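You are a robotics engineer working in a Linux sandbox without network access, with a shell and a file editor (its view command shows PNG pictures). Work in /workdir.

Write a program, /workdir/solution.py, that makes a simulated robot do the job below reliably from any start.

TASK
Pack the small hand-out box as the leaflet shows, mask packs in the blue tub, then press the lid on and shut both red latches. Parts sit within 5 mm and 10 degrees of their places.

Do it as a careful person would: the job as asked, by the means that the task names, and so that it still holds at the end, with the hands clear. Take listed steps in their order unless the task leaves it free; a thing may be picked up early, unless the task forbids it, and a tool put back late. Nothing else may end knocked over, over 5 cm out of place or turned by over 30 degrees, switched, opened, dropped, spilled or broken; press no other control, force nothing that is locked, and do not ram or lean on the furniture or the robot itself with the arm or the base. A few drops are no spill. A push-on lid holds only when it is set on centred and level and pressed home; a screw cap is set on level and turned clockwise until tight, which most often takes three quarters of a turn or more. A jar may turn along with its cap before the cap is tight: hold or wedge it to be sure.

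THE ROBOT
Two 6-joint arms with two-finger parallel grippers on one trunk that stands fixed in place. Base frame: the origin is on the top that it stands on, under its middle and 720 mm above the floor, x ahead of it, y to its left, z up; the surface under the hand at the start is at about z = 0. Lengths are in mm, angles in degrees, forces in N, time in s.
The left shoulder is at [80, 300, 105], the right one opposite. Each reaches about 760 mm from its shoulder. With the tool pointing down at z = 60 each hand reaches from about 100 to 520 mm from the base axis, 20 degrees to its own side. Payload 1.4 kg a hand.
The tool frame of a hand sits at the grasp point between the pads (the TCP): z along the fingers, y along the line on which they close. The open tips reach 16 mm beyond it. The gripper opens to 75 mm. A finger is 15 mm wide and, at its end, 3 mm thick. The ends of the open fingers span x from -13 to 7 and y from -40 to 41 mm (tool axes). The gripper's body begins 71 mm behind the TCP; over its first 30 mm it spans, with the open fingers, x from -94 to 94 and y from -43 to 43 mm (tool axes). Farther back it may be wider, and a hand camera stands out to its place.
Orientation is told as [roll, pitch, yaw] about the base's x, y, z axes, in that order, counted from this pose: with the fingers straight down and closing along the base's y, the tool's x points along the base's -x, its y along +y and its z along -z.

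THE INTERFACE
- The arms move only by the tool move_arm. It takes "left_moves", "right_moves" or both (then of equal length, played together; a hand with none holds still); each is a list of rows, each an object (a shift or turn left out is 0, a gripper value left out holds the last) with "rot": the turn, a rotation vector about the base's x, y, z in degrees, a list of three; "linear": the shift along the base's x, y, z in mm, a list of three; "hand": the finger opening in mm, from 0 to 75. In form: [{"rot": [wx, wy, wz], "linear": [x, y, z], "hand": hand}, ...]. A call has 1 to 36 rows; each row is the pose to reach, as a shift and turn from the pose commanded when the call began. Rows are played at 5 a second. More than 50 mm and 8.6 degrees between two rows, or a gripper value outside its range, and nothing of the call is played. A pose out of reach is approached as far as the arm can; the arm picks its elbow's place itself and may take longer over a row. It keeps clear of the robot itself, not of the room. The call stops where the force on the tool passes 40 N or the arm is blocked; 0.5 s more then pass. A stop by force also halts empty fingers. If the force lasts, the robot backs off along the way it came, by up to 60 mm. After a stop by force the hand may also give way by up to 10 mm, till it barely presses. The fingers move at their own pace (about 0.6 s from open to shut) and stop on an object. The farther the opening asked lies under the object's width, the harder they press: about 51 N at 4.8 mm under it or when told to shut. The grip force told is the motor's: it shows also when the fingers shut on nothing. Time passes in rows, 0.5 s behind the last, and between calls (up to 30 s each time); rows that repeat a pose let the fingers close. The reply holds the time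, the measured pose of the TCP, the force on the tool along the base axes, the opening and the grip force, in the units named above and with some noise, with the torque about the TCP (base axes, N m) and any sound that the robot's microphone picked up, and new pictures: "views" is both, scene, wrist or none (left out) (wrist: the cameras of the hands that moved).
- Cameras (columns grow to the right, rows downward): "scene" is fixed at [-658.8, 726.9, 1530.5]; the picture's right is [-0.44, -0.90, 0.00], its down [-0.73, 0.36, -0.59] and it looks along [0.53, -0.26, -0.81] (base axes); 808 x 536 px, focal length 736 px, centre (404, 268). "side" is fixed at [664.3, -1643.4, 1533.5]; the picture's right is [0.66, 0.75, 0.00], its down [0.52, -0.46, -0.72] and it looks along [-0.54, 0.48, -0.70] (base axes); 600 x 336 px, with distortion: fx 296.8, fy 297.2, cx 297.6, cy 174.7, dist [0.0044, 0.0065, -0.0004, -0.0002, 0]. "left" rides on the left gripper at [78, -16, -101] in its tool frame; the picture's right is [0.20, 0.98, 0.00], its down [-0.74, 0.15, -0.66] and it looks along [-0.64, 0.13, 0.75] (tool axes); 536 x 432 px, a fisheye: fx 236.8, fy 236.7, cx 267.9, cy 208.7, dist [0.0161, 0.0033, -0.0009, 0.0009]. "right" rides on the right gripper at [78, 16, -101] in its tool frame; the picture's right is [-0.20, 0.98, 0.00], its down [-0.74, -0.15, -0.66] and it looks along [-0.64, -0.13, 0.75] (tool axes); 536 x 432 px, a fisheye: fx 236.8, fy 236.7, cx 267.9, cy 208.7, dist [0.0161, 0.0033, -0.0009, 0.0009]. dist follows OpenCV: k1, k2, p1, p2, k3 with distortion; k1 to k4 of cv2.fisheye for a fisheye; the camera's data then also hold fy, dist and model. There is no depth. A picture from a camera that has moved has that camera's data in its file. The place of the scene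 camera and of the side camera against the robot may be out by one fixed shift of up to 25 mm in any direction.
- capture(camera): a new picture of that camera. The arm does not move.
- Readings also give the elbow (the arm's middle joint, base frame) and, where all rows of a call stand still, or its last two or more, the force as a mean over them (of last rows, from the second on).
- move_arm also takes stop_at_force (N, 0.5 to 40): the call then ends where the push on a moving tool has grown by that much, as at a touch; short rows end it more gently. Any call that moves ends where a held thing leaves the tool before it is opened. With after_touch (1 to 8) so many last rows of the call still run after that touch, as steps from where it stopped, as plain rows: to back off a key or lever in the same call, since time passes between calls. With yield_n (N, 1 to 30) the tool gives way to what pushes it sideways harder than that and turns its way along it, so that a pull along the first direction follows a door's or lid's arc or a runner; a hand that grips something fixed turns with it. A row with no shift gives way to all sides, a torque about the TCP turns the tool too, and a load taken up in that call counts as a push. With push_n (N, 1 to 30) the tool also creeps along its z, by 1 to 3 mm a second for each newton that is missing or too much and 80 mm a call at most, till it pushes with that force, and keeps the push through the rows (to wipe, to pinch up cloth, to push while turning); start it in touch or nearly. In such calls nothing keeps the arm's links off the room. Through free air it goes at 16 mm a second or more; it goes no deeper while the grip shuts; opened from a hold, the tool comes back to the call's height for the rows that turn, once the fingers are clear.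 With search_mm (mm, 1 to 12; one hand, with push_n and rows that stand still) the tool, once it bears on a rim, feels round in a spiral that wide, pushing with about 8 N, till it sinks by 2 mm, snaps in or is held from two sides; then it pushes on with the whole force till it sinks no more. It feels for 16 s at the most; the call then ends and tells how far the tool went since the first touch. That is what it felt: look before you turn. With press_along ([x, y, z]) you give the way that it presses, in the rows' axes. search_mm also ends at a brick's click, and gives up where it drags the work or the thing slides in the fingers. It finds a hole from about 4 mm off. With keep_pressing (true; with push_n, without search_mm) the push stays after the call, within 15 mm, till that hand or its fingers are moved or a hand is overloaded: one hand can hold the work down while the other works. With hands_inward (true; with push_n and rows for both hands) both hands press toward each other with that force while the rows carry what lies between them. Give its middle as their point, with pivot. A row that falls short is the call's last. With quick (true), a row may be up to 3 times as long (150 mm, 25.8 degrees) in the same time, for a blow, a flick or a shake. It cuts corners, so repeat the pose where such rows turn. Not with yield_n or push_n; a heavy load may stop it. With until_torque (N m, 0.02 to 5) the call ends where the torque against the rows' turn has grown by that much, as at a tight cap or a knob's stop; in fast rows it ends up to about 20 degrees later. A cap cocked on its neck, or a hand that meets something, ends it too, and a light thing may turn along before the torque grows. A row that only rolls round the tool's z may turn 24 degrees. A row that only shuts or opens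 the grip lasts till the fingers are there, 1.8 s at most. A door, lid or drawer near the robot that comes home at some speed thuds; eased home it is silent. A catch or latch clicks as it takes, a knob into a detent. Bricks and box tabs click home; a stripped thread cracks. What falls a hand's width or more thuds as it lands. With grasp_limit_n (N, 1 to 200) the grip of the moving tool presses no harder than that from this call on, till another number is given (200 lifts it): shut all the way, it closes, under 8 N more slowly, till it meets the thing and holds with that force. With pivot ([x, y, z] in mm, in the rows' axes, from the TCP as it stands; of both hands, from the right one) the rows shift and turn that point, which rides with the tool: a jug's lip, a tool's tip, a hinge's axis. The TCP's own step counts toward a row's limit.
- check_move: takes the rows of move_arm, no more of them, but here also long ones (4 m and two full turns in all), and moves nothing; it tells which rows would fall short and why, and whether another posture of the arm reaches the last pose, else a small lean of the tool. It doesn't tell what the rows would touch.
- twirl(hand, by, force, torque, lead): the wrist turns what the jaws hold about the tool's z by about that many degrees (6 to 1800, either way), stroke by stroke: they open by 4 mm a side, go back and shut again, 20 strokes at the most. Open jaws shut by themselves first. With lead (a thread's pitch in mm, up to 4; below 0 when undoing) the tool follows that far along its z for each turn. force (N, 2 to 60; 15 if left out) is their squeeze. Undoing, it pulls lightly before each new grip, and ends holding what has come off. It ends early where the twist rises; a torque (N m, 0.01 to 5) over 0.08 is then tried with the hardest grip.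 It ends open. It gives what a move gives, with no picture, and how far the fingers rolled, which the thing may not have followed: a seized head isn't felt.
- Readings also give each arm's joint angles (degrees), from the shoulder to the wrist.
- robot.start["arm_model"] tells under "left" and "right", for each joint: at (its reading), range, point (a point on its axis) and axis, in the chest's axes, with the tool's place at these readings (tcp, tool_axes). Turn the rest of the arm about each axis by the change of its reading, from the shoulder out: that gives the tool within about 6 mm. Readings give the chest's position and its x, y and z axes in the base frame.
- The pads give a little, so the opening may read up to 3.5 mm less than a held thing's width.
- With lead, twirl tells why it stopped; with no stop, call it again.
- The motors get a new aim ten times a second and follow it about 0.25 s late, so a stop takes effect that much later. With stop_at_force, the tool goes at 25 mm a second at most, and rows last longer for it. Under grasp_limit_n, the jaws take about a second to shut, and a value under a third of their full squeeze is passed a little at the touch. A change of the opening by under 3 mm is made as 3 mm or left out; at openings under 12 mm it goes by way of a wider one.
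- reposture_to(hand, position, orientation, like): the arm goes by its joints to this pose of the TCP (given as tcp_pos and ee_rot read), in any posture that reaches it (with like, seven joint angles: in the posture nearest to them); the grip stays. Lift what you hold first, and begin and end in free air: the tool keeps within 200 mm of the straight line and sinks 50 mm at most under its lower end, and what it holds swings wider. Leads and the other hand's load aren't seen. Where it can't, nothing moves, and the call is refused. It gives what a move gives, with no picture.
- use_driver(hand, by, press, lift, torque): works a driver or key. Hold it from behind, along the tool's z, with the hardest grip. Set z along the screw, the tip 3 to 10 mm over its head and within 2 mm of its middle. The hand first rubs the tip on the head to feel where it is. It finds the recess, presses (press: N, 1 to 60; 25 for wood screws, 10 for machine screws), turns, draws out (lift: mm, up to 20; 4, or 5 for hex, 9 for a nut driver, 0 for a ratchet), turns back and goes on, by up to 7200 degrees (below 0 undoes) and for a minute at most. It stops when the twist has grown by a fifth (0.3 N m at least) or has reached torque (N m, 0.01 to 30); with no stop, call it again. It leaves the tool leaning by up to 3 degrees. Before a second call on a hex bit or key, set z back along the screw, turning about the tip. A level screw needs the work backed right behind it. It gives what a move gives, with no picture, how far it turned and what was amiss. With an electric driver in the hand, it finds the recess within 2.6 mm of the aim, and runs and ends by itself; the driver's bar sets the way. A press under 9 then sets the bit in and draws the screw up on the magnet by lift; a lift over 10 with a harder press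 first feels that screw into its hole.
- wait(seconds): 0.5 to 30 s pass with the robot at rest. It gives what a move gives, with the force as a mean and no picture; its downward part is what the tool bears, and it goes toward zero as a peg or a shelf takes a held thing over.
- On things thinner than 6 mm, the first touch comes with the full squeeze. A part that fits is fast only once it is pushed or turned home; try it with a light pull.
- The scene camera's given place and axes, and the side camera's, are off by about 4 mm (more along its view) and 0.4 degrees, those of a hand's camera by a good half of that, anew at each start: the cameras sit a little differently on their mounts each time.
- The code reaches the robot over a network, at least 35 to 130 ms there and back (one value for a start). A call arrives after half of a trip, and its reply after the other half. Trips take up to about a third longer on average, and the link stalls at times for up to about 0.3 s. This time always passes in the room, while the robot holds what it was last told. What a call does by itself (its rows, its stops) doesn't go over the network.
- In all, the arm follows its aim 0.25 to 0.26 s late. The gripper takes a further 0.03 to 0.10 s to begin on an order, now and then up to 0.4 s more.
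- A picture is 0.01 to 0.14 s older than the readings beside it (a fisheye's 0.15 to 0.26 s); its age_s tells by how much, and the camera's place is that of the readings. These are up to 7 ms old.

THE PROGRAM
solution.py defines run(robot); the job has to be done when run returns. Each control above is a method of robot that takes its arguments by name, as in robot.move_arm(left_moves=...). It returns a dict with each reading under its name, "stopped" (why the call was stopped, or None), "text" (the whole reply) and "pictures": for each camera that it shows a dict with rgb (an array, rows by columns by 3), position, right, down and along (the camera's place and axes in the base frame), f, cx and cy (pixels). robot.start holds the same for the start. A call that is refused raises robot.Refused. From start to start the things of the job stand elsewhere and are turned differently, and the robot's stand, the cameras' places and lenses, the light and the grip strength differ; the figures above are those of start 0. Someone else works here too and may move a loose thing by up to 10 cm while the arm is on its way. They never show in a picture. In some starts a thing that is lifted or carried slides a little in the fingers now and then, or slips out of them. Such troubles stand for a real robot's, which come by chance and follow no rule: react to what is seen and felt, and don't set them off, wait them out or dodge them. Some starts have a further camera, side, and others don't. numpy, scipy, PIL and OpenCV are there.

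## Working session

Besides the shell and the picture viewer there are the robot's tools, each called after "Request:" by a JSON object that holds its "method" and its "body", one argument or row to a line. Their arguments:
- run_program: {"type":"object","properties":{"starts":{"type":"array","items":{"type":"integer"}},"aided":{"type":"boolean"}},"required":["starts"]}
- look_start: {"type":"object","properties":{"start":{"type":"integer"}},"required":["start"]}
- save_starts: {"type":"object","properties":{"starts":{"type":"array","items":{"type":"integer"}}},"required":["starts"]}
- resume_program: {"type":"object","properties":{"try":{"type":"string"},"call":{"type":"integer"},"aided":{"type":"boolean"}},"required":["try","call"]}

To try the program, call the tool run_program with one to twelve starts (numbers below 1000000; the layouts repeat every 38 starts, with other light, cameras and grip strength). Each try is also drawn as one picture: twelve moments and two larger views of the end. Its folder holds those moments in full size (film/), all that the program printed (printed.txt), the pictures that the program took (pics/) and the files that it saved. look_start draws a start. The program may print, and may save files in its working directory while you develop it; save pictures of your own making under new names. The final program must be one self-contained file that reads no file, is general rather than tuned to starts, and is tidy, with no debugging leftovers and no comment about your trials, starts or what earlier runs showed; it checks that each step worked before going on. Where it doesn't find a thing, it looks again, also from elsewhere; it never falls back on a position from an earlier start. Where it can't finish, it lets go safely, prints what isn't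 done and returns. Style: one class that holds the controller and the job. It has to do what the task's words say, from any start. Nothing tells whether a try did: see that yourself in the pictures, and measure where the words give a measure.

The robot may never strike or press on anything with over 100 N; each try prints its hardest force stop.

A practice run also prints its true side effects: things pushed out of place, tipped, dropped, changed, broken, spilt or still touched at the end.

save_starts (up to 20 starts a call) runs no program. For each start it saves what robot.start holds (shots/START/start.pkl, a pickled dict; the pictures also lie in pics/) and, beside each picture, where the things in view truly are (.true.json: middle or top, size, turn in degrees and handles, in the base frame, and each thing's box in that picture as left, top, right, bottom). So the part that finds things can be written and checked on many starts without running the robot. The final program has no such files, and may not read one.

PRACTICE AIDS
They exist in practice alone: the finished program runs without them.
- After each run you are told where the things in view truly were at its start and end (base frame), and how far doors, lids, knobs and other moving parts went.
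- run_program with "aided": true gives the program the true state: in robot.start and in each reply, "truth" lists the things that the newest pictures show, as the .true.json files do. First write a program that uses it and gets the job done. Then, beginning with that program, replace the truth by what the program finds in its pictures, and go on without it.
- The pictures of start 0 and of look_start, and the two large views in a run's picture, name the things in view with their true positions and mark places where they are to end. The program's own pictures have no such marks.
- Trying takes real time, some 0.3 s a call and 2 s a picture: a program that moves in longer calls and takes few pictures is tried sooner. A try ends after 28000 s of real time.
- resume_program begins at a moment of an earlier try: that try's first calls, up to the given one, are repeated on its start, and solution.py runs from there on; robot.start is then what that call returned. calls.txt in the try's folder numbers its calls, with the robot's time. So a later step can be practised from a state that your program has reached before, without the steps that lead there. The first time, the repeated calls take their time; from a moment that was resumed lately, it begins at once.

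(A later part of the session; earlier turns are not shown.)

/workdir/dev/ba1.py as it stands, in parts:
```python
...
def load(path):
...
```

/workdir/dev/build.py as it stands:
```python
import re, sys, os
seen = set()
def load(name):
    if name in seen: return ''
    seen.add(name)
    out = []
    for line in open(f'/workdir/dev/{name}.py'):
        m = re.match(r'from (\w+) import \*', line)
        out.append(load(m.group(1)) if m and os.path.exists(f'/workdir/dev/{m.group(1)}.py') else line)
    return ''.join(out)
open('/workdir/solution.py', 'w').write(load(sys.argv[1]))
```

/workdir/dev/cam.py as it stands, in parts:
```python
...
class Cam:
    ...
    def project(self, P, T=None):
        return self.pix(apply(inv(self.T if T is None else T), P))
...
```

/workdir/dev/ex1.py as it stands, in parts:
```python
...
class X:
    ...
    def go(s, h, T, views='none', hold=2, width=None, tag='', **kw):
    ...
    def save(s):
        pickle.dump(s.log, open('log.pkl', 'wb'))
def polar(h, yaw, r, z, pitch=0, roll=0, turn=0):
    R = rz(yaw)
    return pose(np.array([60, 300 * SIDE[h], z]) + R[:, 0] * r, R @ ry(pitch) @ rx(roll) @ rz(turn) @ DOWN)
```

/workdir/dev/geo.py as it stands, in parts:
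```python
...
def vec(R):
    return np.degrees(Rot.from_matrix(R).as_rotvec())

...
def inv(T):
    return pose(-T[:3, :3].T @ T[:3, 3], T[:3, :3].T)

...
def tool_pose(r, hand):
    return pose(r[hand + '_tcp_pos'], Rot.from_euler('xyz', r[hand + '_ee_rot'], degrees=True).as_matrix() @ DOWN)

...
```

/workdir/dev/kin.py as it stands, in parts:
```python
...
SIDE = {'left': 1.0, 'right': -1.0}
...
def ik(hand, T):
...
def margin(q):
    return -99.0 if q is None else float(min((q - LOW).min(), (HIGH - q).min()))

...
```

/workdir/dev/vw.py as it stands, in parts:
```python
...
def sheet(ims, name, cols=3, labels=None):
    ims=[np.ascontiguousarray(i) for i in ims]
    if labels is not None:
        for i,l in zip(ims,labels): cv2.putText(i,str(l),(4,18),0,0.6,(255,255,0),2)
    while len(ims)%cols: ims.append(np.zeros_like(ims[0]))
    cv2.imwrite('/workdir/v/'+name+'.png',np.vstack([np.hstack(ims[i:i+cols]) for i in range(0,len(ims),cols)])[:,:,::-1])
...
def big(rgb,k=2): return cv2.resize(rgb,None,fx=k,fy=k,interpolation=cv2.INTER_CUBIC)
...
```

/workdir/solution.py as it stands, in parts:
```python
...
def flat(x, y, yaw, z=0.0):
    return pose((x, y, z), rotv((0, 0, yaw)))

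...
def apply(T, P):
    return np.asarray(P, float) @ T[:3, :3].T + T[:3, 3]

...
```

```bash
cd /workdir/dev; df -h /workdir | tail -1; cat > run2.py <<'EOF'
from ex1 import *
import os, time
def run(robot):
    x = X(robot)
    def P(h,a,r,z,pitch,turn,roll=0): return polar(h,SIDE[h]*a,r,z,pitch,SIDE[h]*roll,SIDE[h]*turn)
    t0=time.time()
    x.go('right', P('right',0,220,220,-20,0),width=0)
    for h in ('left','right'):
        L=[(25 if h=='left' else 5,300,290,-27,100),(-15,330,300,-28,100),(-55,330,300,-28,100),(-50,260,165,0,0),(-45,330,300,-28,-100),(-10,330,300,-28,-100),(0,230,260,-25,0),(35 if h=='left' else 10,160,160,-3,40)]
        for a in L:
            T=P(h,*a)
            assert margin(ik(h,T))>0.5,a
            x.go(h,T,'wrist',hold=2,width=0,tag=str(a))
        if robot.start['left_tcp_pos'][2]>132 and len(robot.start['pictures'])==4:
            for w in (20,45,75):
                x.go(h,T,'wrist',hold=4,width=w,tag='w%d'%w)
        x.go(h, P(h,35 if h=='left' else 0,220,220,-20,0))
    x.save()
    print(time.time()-t0, os.getcwd(), os.path.exists('/workdir/dev'), os.cpu_count())
EOF
python3 build.py run2
```

```text
/dev/vda        252G  1.7G   80G   3% /
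```

Request:
{"method": "run_program", "body": {
  "starts": [0,5,9,14]
}}

```text
start 0: the program ran to its end; ended at 54 s after 19 calls; force stops 0; side effects: none; picture: runs/006_start0/film.png
truly, at the start (base frame, mm): hand-out box middle [235.0, 209.0, 38.0], turned 91.0 degrees; mask tub middle [532.0, 252.0, 22.0], turned 92.0 degrees; face mask pack middle [592.0, 389.0, 28.0], turned -2.0 degrees; pocket wipes pack middle [162.0, -212.0, 28.0], turned -28.0 degrees; pocket gel bottle middle [430.0, -328.0, 33.0], turned 161.0 degrees; face mask pack middle [332.0, 448.0, 28.0], turned -6.0 degrees; pocket wipes pack middle [241.0, -81.0, 28.0], turned -72.0 degrees; pocket gel bottle middle [430.0, 100.0, 33.0], turned 90.0 degrees; face mask pack middle [181.0, 653.0, 28.0], turned -45.0 degrees; pocket wipes pack middle [491.0, -178.0, 28.0], turned 170.0 degrees; pocket gel bottle middle [409.0, 36.0, 33.0], turned -73.0 degrees; face mask pack middle [114.0, 417.0, 28.0], turned -8.0 degrees; pocket wipes pack middle [344.0, -54.0, 28.0], turned 138.0 degrees; pocket gel bottle middle [561.0, 135.0, 33.0], turned -133.0 degrees; face mask pack middle [234.0, 460.0, 28.0], turned 85.0 degrees; pocket wipes pack middle [311.0, -344.0, 28.0], turned -70.0 degrees
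truly, at the end (base frame, mm): hand-out box middle [235.0, 209.0, 38.0], turned 91.0 degrees; mask tub middle [532.0, 252.0, 22.0], turned 92.0 degrees; face mask pack middle [592.0, 389.0, 28.0], turned -2.0 degrees; pocket wipes pack middle [162.0, -212.0, 28.0], turned -28.0 degrees; pocket gel bottle middle [430.0, -328.0, 33.0], turned 161.0 degrees; face mask pack middle [332.0, 448.0, 28.0], turned -6.0 degrees; pocket wipes pack middle [241.0, -81.0, 28.0], turned -72.0 degrees; pocket gel bottle middle [430.0, 100.0, 33.0], turned 90.0 degrees; face mask pack middle [181.0, 653.0, 28.0], turned -45.0 degrees; pocket wipes pack middle [491.0, -178.0, 28.0], turned 170.0 degrees; pocket gel bottle middle [409.0, 36.0, 33.0], turned -73.0 degrees; face mask pack middle [114.0, 417.0, 28.0], turned -8.0 degrees; pocket wipes pack middle [344.0, -54.0, 28.0], turned 138.0 degrees; pocket gel bottle middle [561.0, 135.0, 33.0], turned -133.0 degrees; face mask pack middle [234.0, 460.0, 28.0], turned 85.0 degrees; pocket wipes pack middle [311.0, -344.0, 28.0], turned -70.0 degrees
39.949743032455444 /workdir/runs/006_start0 True 2

start 5: the program ran to its end; ended at 56 s after 19 calls; force stops 0; side effects: none; picture: runs/006_start5/film.png
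truly, at the start (base frame, mm): hand-out box middle [243.0, -66.0, 38.0], turned 11.0 degrees; mask tub middle [556.0, -68.0, 22.0], turned 177.0 degrees; face mask pack middle [425.0, 134.0, 28.0], turned -5.0 degrees; pocket wipes pack middle [483.0, -449.0, 28.0], turned -74.0 degrees; face mask pack middle [384.0, 217.0, 28.0], turned 15.0 degrees; pocket wipes pack middle [430.0, -301.0, 28.0], turned 89.0 degrees; pocket gel bottle middle [234.0, -310.0, 33.0], turned 47.0 degrees; face mask pack middle [219.0, 186.0, 28.0], turned 147.0 degrees; pocket wipes pack middle [343.0, -294.0, 28.0], turned -63.0 degrees; pocket gel bottle middle [457.0, -621.0, 33.0], turned 73.0 degrees; face mask pack middle [432.0, 391.0, 28.0], turned 64.0 degrees; pocket wipes pack middle [221.0, -457.0, 28.0], turned -118.0 degrees; pocket gel bottle middle [512.0, -299.0, 33.0], turned 127.0 degrees; face mask pack middle [175.0, 309.0, 28.0], turned 64.0 degrees; pocket wipes pack middle [250.0, -653.0, 28.0], turned -165.0 degrees; pocket gel bottle middle [424.0, -510.0, 33.0], turned 7.0 degrees
truly, at the end (base frame, mm): hand-out box middle [243.0, -66.0, 38.0], turned 11.0 degrees; mask tub middle [556.0, -68.0, 22.0], turned 177.0 degrees; face mask pack middle [425.0, 134.0, 28.0], turned -5.0 degrees; pocket wipes pack middle [483.0, -449.0, 28.0], turned -74.0 degrees; pocket gel bottle middle [351.0, -424.0, 33.0], turned 8.0 degrees; face mask pack middle [384.0, 217.0, 28.0], turned 15.0 degrees; pocket wipes pack middle [430.0, -301.0, 28.0], turned 89.0 degrees; pocket gel bottle middle [234.0, -310.0, 33.0], turned 47.0 degrees; face mask pack middle [219.0, 186.0, 28.0], turned 147.0 degrees; pocket wipes pack middle [343.0, -294.0, 28.0], turned -63.0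 degrees; pocket gel bottle middle [457.0, -621.0, 33.0], turned 73.0 degrees; face mask pack middle [432.0, 391.0, 28.0], turned 64.0 degrees; pocket wipes pack middle [221.0, -457.0, 28.0], turned -118.0 degrees; pocket gel bottle middle [512.0, -299.0, 33.0], turned 127.0 degrees; face mask pack middle [175.0, 309.0, 28.0], turned 64.0 degrees; pocket wipes pack middle [250.0, -653.0, 28.0], turned -165.0 degrees
40.84707164764404 /workdir/runs/006_start5 True 2

start 9: the program ran to its end; ended at 65 s after 25 calls; force stops 0; side effects: none; picture: runs/006_start9/film.png
truly, at the start (base frame, mm): hand-out box middle [238.0, 1.0, 38.0], turned 178.0 degrees; mask tub middle [541.0, 95.0, 22.0], turned -81.0 degrees; face mask pack middle [239.0, 509.0, 28.0], turned -164.0 degrees; pocket wipes pack middle [436.0, -236.0, 28.0], turned -163.0 degrees; pocket gel bottle middle [417.0, -148.0, 33.0], turned -113.0 degrees; face mask pack middle [193.0, 188.0, 28.0], turned -60.0 degrees; pocket wipes pack middle [262.0, -447.0, 28.0], turned -24.0 degrees; pocket gel bottle middle [508.0, -17.0, 33.0], turned 87.0 degrees; face mask pack middle [350.0, 245.0, 28.0], turned -163.0 degrees; pocket wipes pack middle [440.0, -433.0, 28.0], turned 70.0 degrees; pocket gel bottle middle [525.0, -400.0, 33.0], turned 156.0 degrees; face mask pack middle [305.0, 371.0, 28.0], turned -12.0 degrees; pocket wipes pack middle [380.0, -341.0, 28.0], turned -170.0 degrees; pocket gel bottle middle [498.0, -168.0, 33.0], turned -3.0 degrees; face mask pack middle [322.0, 426.0, 28.0], turned 12.0 degrees; pocket wipes pack middle [515.0, -315.0, 28.0], turned -37.0 degrees
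truly, at the end (base frame, mm): hand-out box middle [238.0, 1.0, 38.0], turned 178.0 degrees; mask tub middle [541.0, 95.0, 22.0], turned -81.0 degrees; face mask pack middle [239.0, 509.0, 28.0], turned -164.0 degrees; pocket wipes pack middle [436.0, -236.0, 28.0], turned -163.0 degrees; pocket gel bottle middle [417.0, -148.0, 33.0], turned -113.0 degrees; face mask pack middle [193.0, 188.0, 28.0], turned -60.0 degrees; pocket wipes pack middle [262.0, -447.0, 28.0], turned -24.0 degrees; pocket gel bottle middle [508.0, -17.0, 33.0], turned 87.0 degrees; face mask pack middle [350.0, 245.0, 28.0], turned -163.0 degrees; pocket wipes pack middle [440.0, -433.0, 28.0], turned 70.0 degrees; pocket gel bottle middle [525.0, -400.0, 33.0], turned 156.0 degrees; face mask pack middle [305.0, 371.0, 28.0], turned -12.0 degrees; pocket wipes pack middle [380.0, -341.0, 28.0], turned -170.0 degrees; pocket gel bottle middle [498.0, -168.0, 33.0], turned -3.0 degrees; face mask pack middle [322.0, 426.0, 28.0], turned 12.0 degrees; pocket wipes pack middle [515.0, -315.0, 28.0], turned -37.0 degrees
51.5757360458374 /workdir/runs/006_start9 True 2

start 14: the program ran to its end; ended at 54 s after 19 calls; force stops 0; side effects: none; picture: runs/006_start14/film.png
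truly, at the start (base frame, mm): hand-out box middle [352.0, 302.0, 38.0], turned -90.0 degrees; mask tub middle [581.0, 392.0, 22.0], turned -84.0 degrees; face mask pack middle [200.0, 795.0, 28.0], turned -8.0 degrees; pocket wipes pack middle [292.0, 3.0, 28.0], turned 74.0 degrees; pocket gel bottle middle [496.0, -78.0, 33.0], turned 121.0 degrees; face mask pack middle [375.0, 587.0, 28.0], turned 86.0 degrees; pocket wipes pack middle [490.0, 135.0, 28.0], turned 92.0 degrees; pocket gel bottle middle [415.0, 89.0, 33.0], turned -3.0 degrees; face mask pack middle [133.0, 487.0, 28.0], turned -90.0 degrees; pocket wipes pack middle [329.0, -242.0, 28.0], turned 19.0 degrees; pocket gel bottle middle [450.0, -227.0, 33.0], turned 126.0 degrees; face mask pack middle [145.0, 683.0, 28.0], turned -63.0 degrees; pocket wipes pack middle [404.0, -134.0, 28.0], turned 12.0 degrees; pocket gel bottle middle [547.0, 123.0, 33.0], turned 114.0 degrees; face mask pack middle [341.0, 836.0, 28.0], turned 15.0 degrees; pocket wipes pack middle [516.0, 14.0, 28.0], turned -127.0 degrees
truly, at the end (base frame, mm): hand-out box middle [352.0, 302.0, 38.0], turned -90.0 degrees; mask tub middle [581.0, 392.0, 22.0], turned -84.0 degrees; face mask pack middle [200.0, 795.0, 28.0], turned -8.0 degrees; pocket wipes pack middle [292.0, 3.0, 28.0], turned 74.0 degrees; pocket gel bottle middle [496.0, -78.0, 33.0], turned 121.0 degrees; face mask pack middle [375.0, 587.0, 28.0], turned 86.0 degrees; pocket wipes pack middle [490.0, 135.0, 28.0], turned 92.0 degrees; pocket gel bottle middle [415.0, 89.0, 33.0], turned -3.0 degrees; face mask pack middle [133.0, 487.0, 28.0], turned -90.0 degrees; pocket wipes pack middle [329.0, -242.0, 28.0], turned 19.0 degrees; pocket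 gel bottle middle [450.0, -227.0, 33.0], turned 126.0 degrees; face mask pack middle [145.0, 683.0, 28.0], turned -63.0 degrees; pocket wipes pack middle [404.0, -134.0, 28.0], turned 12.0 degrees; pocket gel bottle middle [547.0, 123.0, 33.0], turned 114.0 degrees; face mask pack middle [341.0, 836.0, 28.0], turned 15.0 degrees; pocket wipes pack middle [516.0, 14.0, 28.0], turned -127.0 degrees
40.49938631057739 /workdir/runs/006_start14 True 2
```

```bash
ls /workdir/runs
```

```text
003_start3
004_start3
005_start3
006_start0
006_start14
006_start5
006_start9
```

```bash
cd /workdir/dev; python3 -c "
from vw import *
ims=[]
for s in (14,5):
  log=pickle.load(open(f'../runs/006_start{s}/log.pkl','rb'))
  for e in log[1:]:
    if e['r']['pictures']: ims.append(cv2.resize(e['r']['pictures'][e['hand']]['rgb'][:340],None,fx=0.7,fy=0.7,interpolation=cv2.INTER_AREA))
sheet(ims[:24],'a',4,range(32))
log=pickle.load(open(f'../runs/006_start9/log.pkl','rb'))
ims=[]
for i,e in enumerate(log[1:],1):
    if e['tag'].startswith('w') or '160, 160' in e['tag']:
        print(i,e['r'][e['hand']+'_width']); ims.append((255*(big(e['r']['pictures'][e['hand']]['rgb'][140:370,70:450],2)/255.)**0.6).astype(np.uint8))
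sheet(ims[:4],'b',2)
"
```

```text
9 0.0
10 19.9
11 45.1
12 74.9
21 0.0
22 19.9
23 45.1
24 74.9
```

View /workdir/v/a.png

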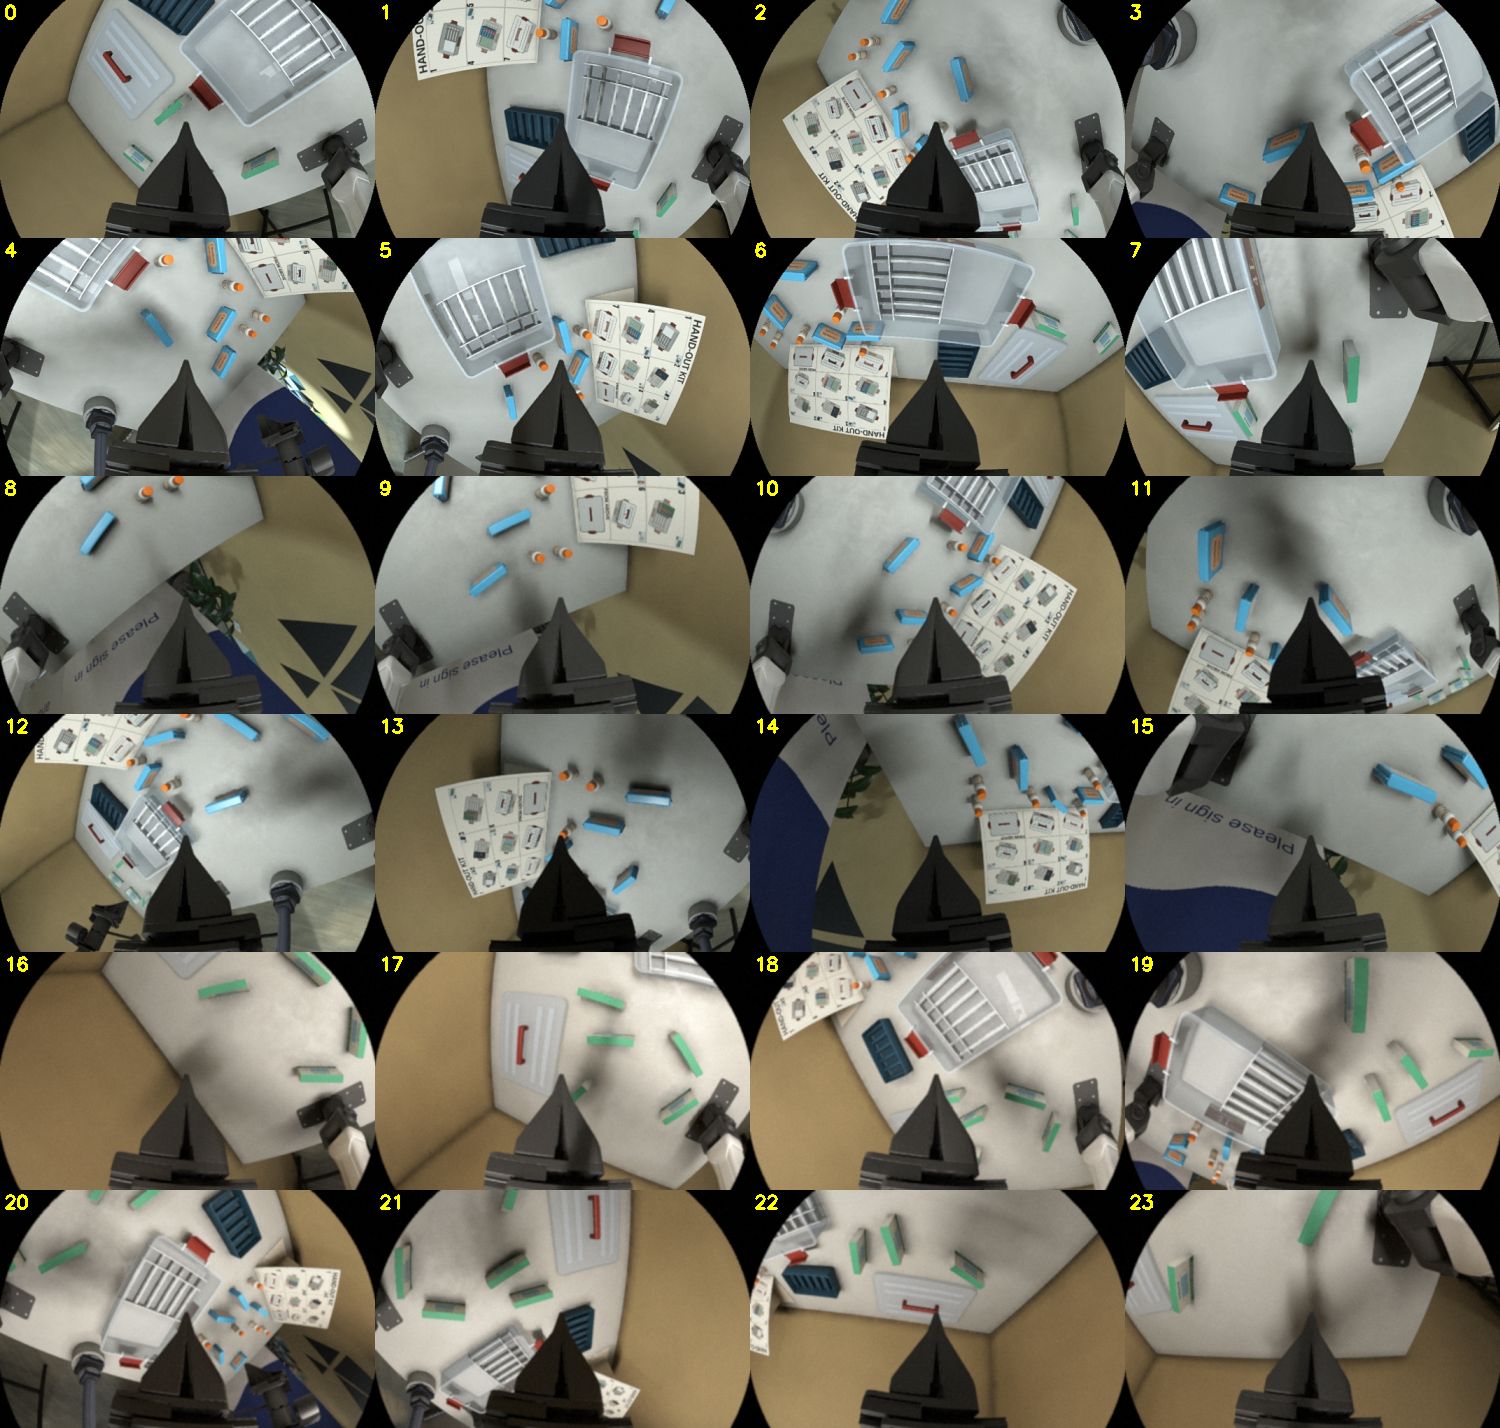

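View /workdir/v/b.png

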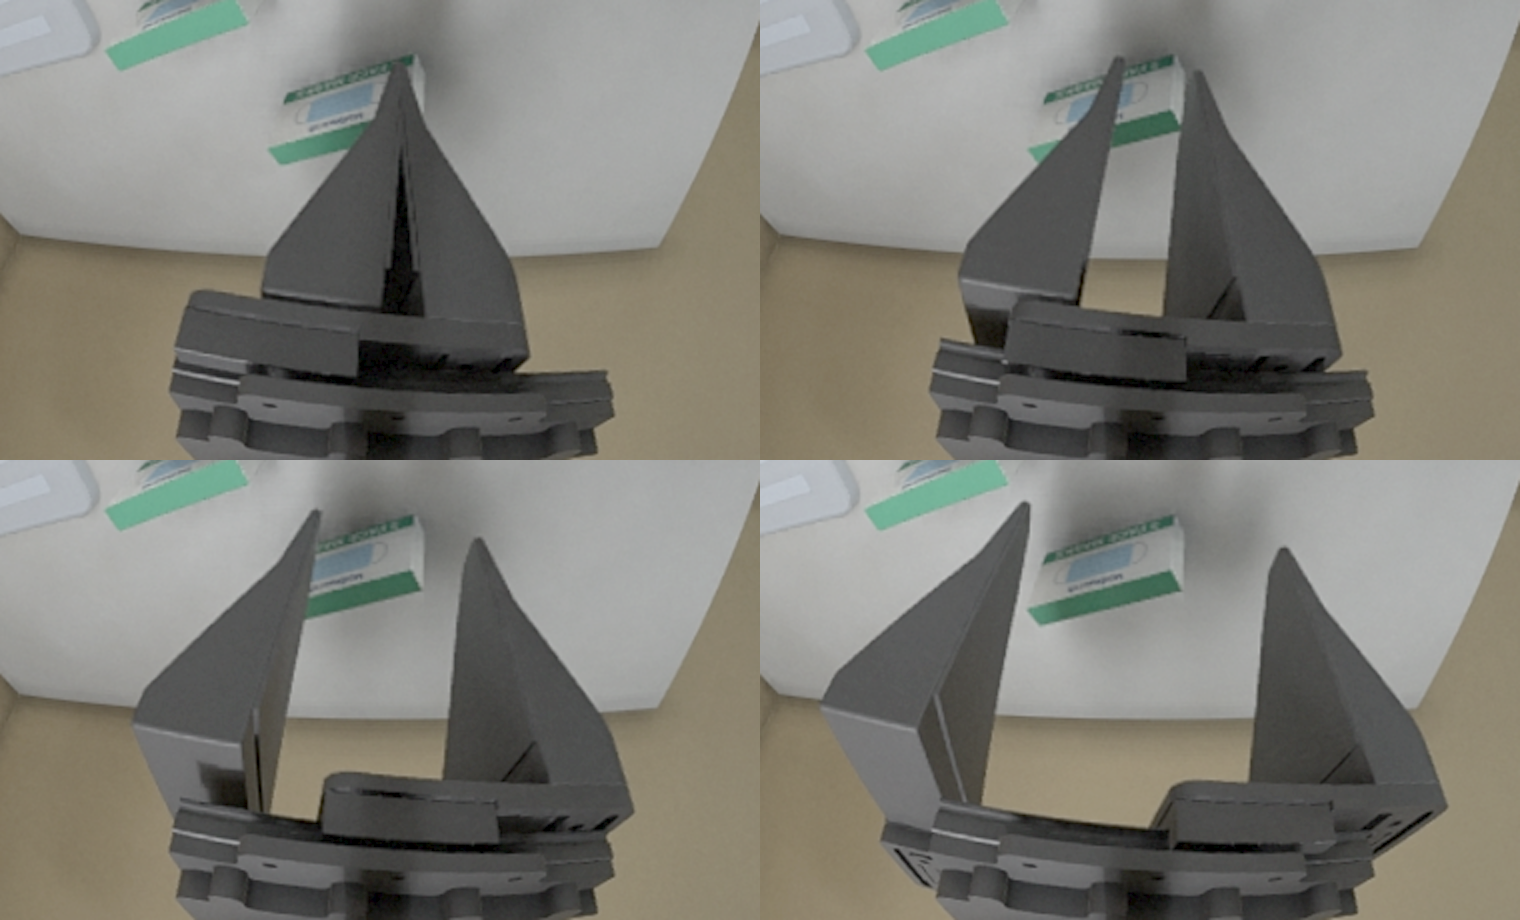

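```bash
cd /workdir/dev; cat > fing.py <<'EOF'
from vw import *
from scipy.optimize import least_squares
log=pickle.load(open(f'../runs/006_start9/log.pkl','rb'))
r=log[9]['r']; c=Cam(r['pictures']['left']); c.T=inv(tool_pose(r,'left'))@c.T
W=[0,19.9,45.1,74.9]
P={'Ltip':(-1,[(398,62),(358,57),(318,50),(265,43)]),'Lknee':(-1,[(376,122),(333,112),(285,103),(222,100)]),'Lsh':(-1,[(272,250),(208,243),(145,230),(78,217)]),'Lto':(-1,[(264,293),(200,278),(134,257),(63,243)]),'Lti':(-1,[(383,304),(316,293),(243,281),(158,266)]),
'Rtip':(1,[(404,63),(438,69),(478,77),(523,86)]),'Rknee':(1,[(428,130),(468,137),(513,142),(560,150)]),'Rsh':(1,[(513,268),(558,266),(603,257),(655,258)]),'Rto':(1,[(522,325),(572,324),(622,322),(676,320)]),'Rback':(1,[None,(404,314),(444,319),(491,322)]),
'Lback':(-1,[None,(322,303),(272,352),(220,345)]),'Rrail':(1,[(190,293),(252,302),(325,315),(413,330)]),'Rrailo':(1,[(528,357),(581,353),(634,350),(686,345)])}
for n,(sg,uv) in P.items():
    f=lambda p: np.concatenate([c.project(p+[0,sg*w/2,0])-((np.array(u)+.5)/2-.5+(70,140)) for w,u in zip(W,uv) if u])
    s=least_squares(f,np.array([0.,0,-20])); print(n,s.x,np.abs(s.fun).max().round(1))
for s in (0,5,9,14):
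  log=pickle.load(open(f'../runs/006_start{s}/log.pkl','rb'))
  for h in ('left','right'):
    e=[e for e in log[1:] if h in e['r']['pictures']][3]; r=e['r']; c=Cam(r['pictures'][h]); c.T=inv(tool_pose(r,h))@c.T
    g=cv2.GaussianBlur(c.rgb.mean(2),(0,0),0.7); sub=g[150:200,250:285]; ys,xs=np.nonzero(sub<55)
    print(s,h,c.T[:3,3],vec(c.T[:3,:3]),c.project(np.array([0,0,16.])),ys.min()+150,xs[ys<=ys.min()+1].mean()+250)
EOF
python3 fing.py
```

```text
Ltip [ 9.17 -1.63 15.14] 1.6
Lknee [  7.75  -6.35 -10.23] 1.7
Lsh [  9.13 -24.27 -52.61] 2.3
Lto [  9.54 -24.   -59.91] 2.9
Lti [ 10.61  -4.55 -60.21] 1.9
Rtip [ 7.62  1.22 18.51] 0.3
Rknee [ 5.34  7.83 -7.29] 0.7
Rsh [  5.24  24.18 -44.4 ] 5.0
Rto [  7.81  22.1  -60.87] 1.2
Rback [-44.9    2.   -32.58] 0.6
Lback [-50.48  -2.28 -41.13] 18.6
Rrail [  7.58 -35.69 -62.5 ] 2.4
Rrailo [  8.81  21.86 -67.59] 1.6
0 left [ 78.5  -16.78 -99.08] [-34.33 -27.87  74.77] [268.6  183.61] 172 264.5
0 right [  77.6    16.07 -100.94] [-29.57 -36.24  96.84] [267.75 179.94] 169 270.0
5 left [ 77.98 -16.51 -99.24] [-34.26 -27.94  74.69] [268.61 182.66] 176 265.77777777777777
5 right [  78.14   16.82 -100.74] [-29.46 -36.16  96.83] [266.79 181.55] 175 259.22222222222223
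9 left [ 77.87 -16.74 -99.12] [-34.31 -27.94  74.64] [268.87 182.54] 172 268.77777777777777
9 right [  77.71   16.38 -101.08] [-29.42 -36.13  96.75] [267.34 180.68] 170 264.14285714285717
14 left [ 78.06 -16.62 -98.77] [-34.31 -27.97  74.73] [268.79 183.06] 175 261.94444444444446
14 right [  77.71   16.56 -100.86] [-29.46 -36.25  96.84] [267.3  180.54] 153 280.0
```

```bash
cd /workdir
cd dev; cat >> vw.py <<'EOF'
def ortho(cam,T,F,u,v,o,ur,vr,k=5,grid=10,g=1.0):
    U,V=np.meshgrid(np.arange(ur[0],ur[1],1/k),np.arange(vr[1],vr[0],-1/k))
    P=np.array(o)+U[...,None]*np.array(u)+V[...,None]*np.array(v)
    uv=cam.project(apply(F,P),T).astype(np.float32); im=cv2.remap(cam.rgb,uv[...,0],uv[...,1],cv2.INTER_CUBIC)
    im=(255*(im/255.)**g).astype(np.uint8)
    for a in np.arange(np.ceil(ur[0]/grid)*grid,ur[1],grid):
        cv2.putText(im,str(int(a)),(int((a-ur[0])*k)-10,12),0,0.35,(255,255,0),1)
        for b in np.arange(np.ceil(vr[0]/grid)*grid,vr[1],grid):
            cv2.circle(im,(int((a-ur[0])*k),int((vr[1]-b)*k)),1,(0,255,255),-1); cv2.putText(im,str(int(b)),(0,int((vr[1]-b)*k)+4),0,0.35,(255,255,0),1)
    return im
EOF
python3 -c "
from vw import *
G,shots,things=pickle.load(open('ba1.pkl','rb'))
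B=things[0]['F']; ims=[]; lab=[]
for s in shots:
    for sg in (1,-1):
        F=B@flat(0,0,0 if sg>0 else 180); e=apply(inv(F),s['T'][:3,3]); uv=s['cam'].project(apply(F,[175,0,60]),s['T'])
        if (s['i'],s['hand'],sg) in [(29,'right',1),(28,'right',1),(0,'scene',1),(0,'scene',-1),(4,'left',-1),(9,'left',-1),(20,'right',1),(24,'right',1),(0,'right',1)] and 0<uv[1]<330:
            print(s['i'],sg,e)
            ims.append(ortho(s['cam'],s['T'],F,(1,0,0),(0,0,1),(0,33*np.sign(e[1]),0),(130,205),(35,95),5,g=0.7)); lab.append('')
ims=ims[:8]
for s in shots:
    if s['i'] in (28,29,4,9): ims.append(ortho(s['cam'],s['T'],B@flat(0,0,0 if s['i']>20 else 180),(1,0,0),(0,1,0),(0,0,64),(130,205),(-10,50) if s['i'] in(4,9) else (-50,10),5,g=0.7))
sheet(ims,'a',4)
"
```

```text
0 1 [ -16.65 -356.39  611.09]
4 -1 [141.81  87.19 265.02]
9 -1 [ 74.92 -88.97 283.85]
24 1 [ 114.95 -134.28  258.62]
28 1 [139.1  -42.41 205.49]
29 1 [ 275.81 -124.99  234.45]
```

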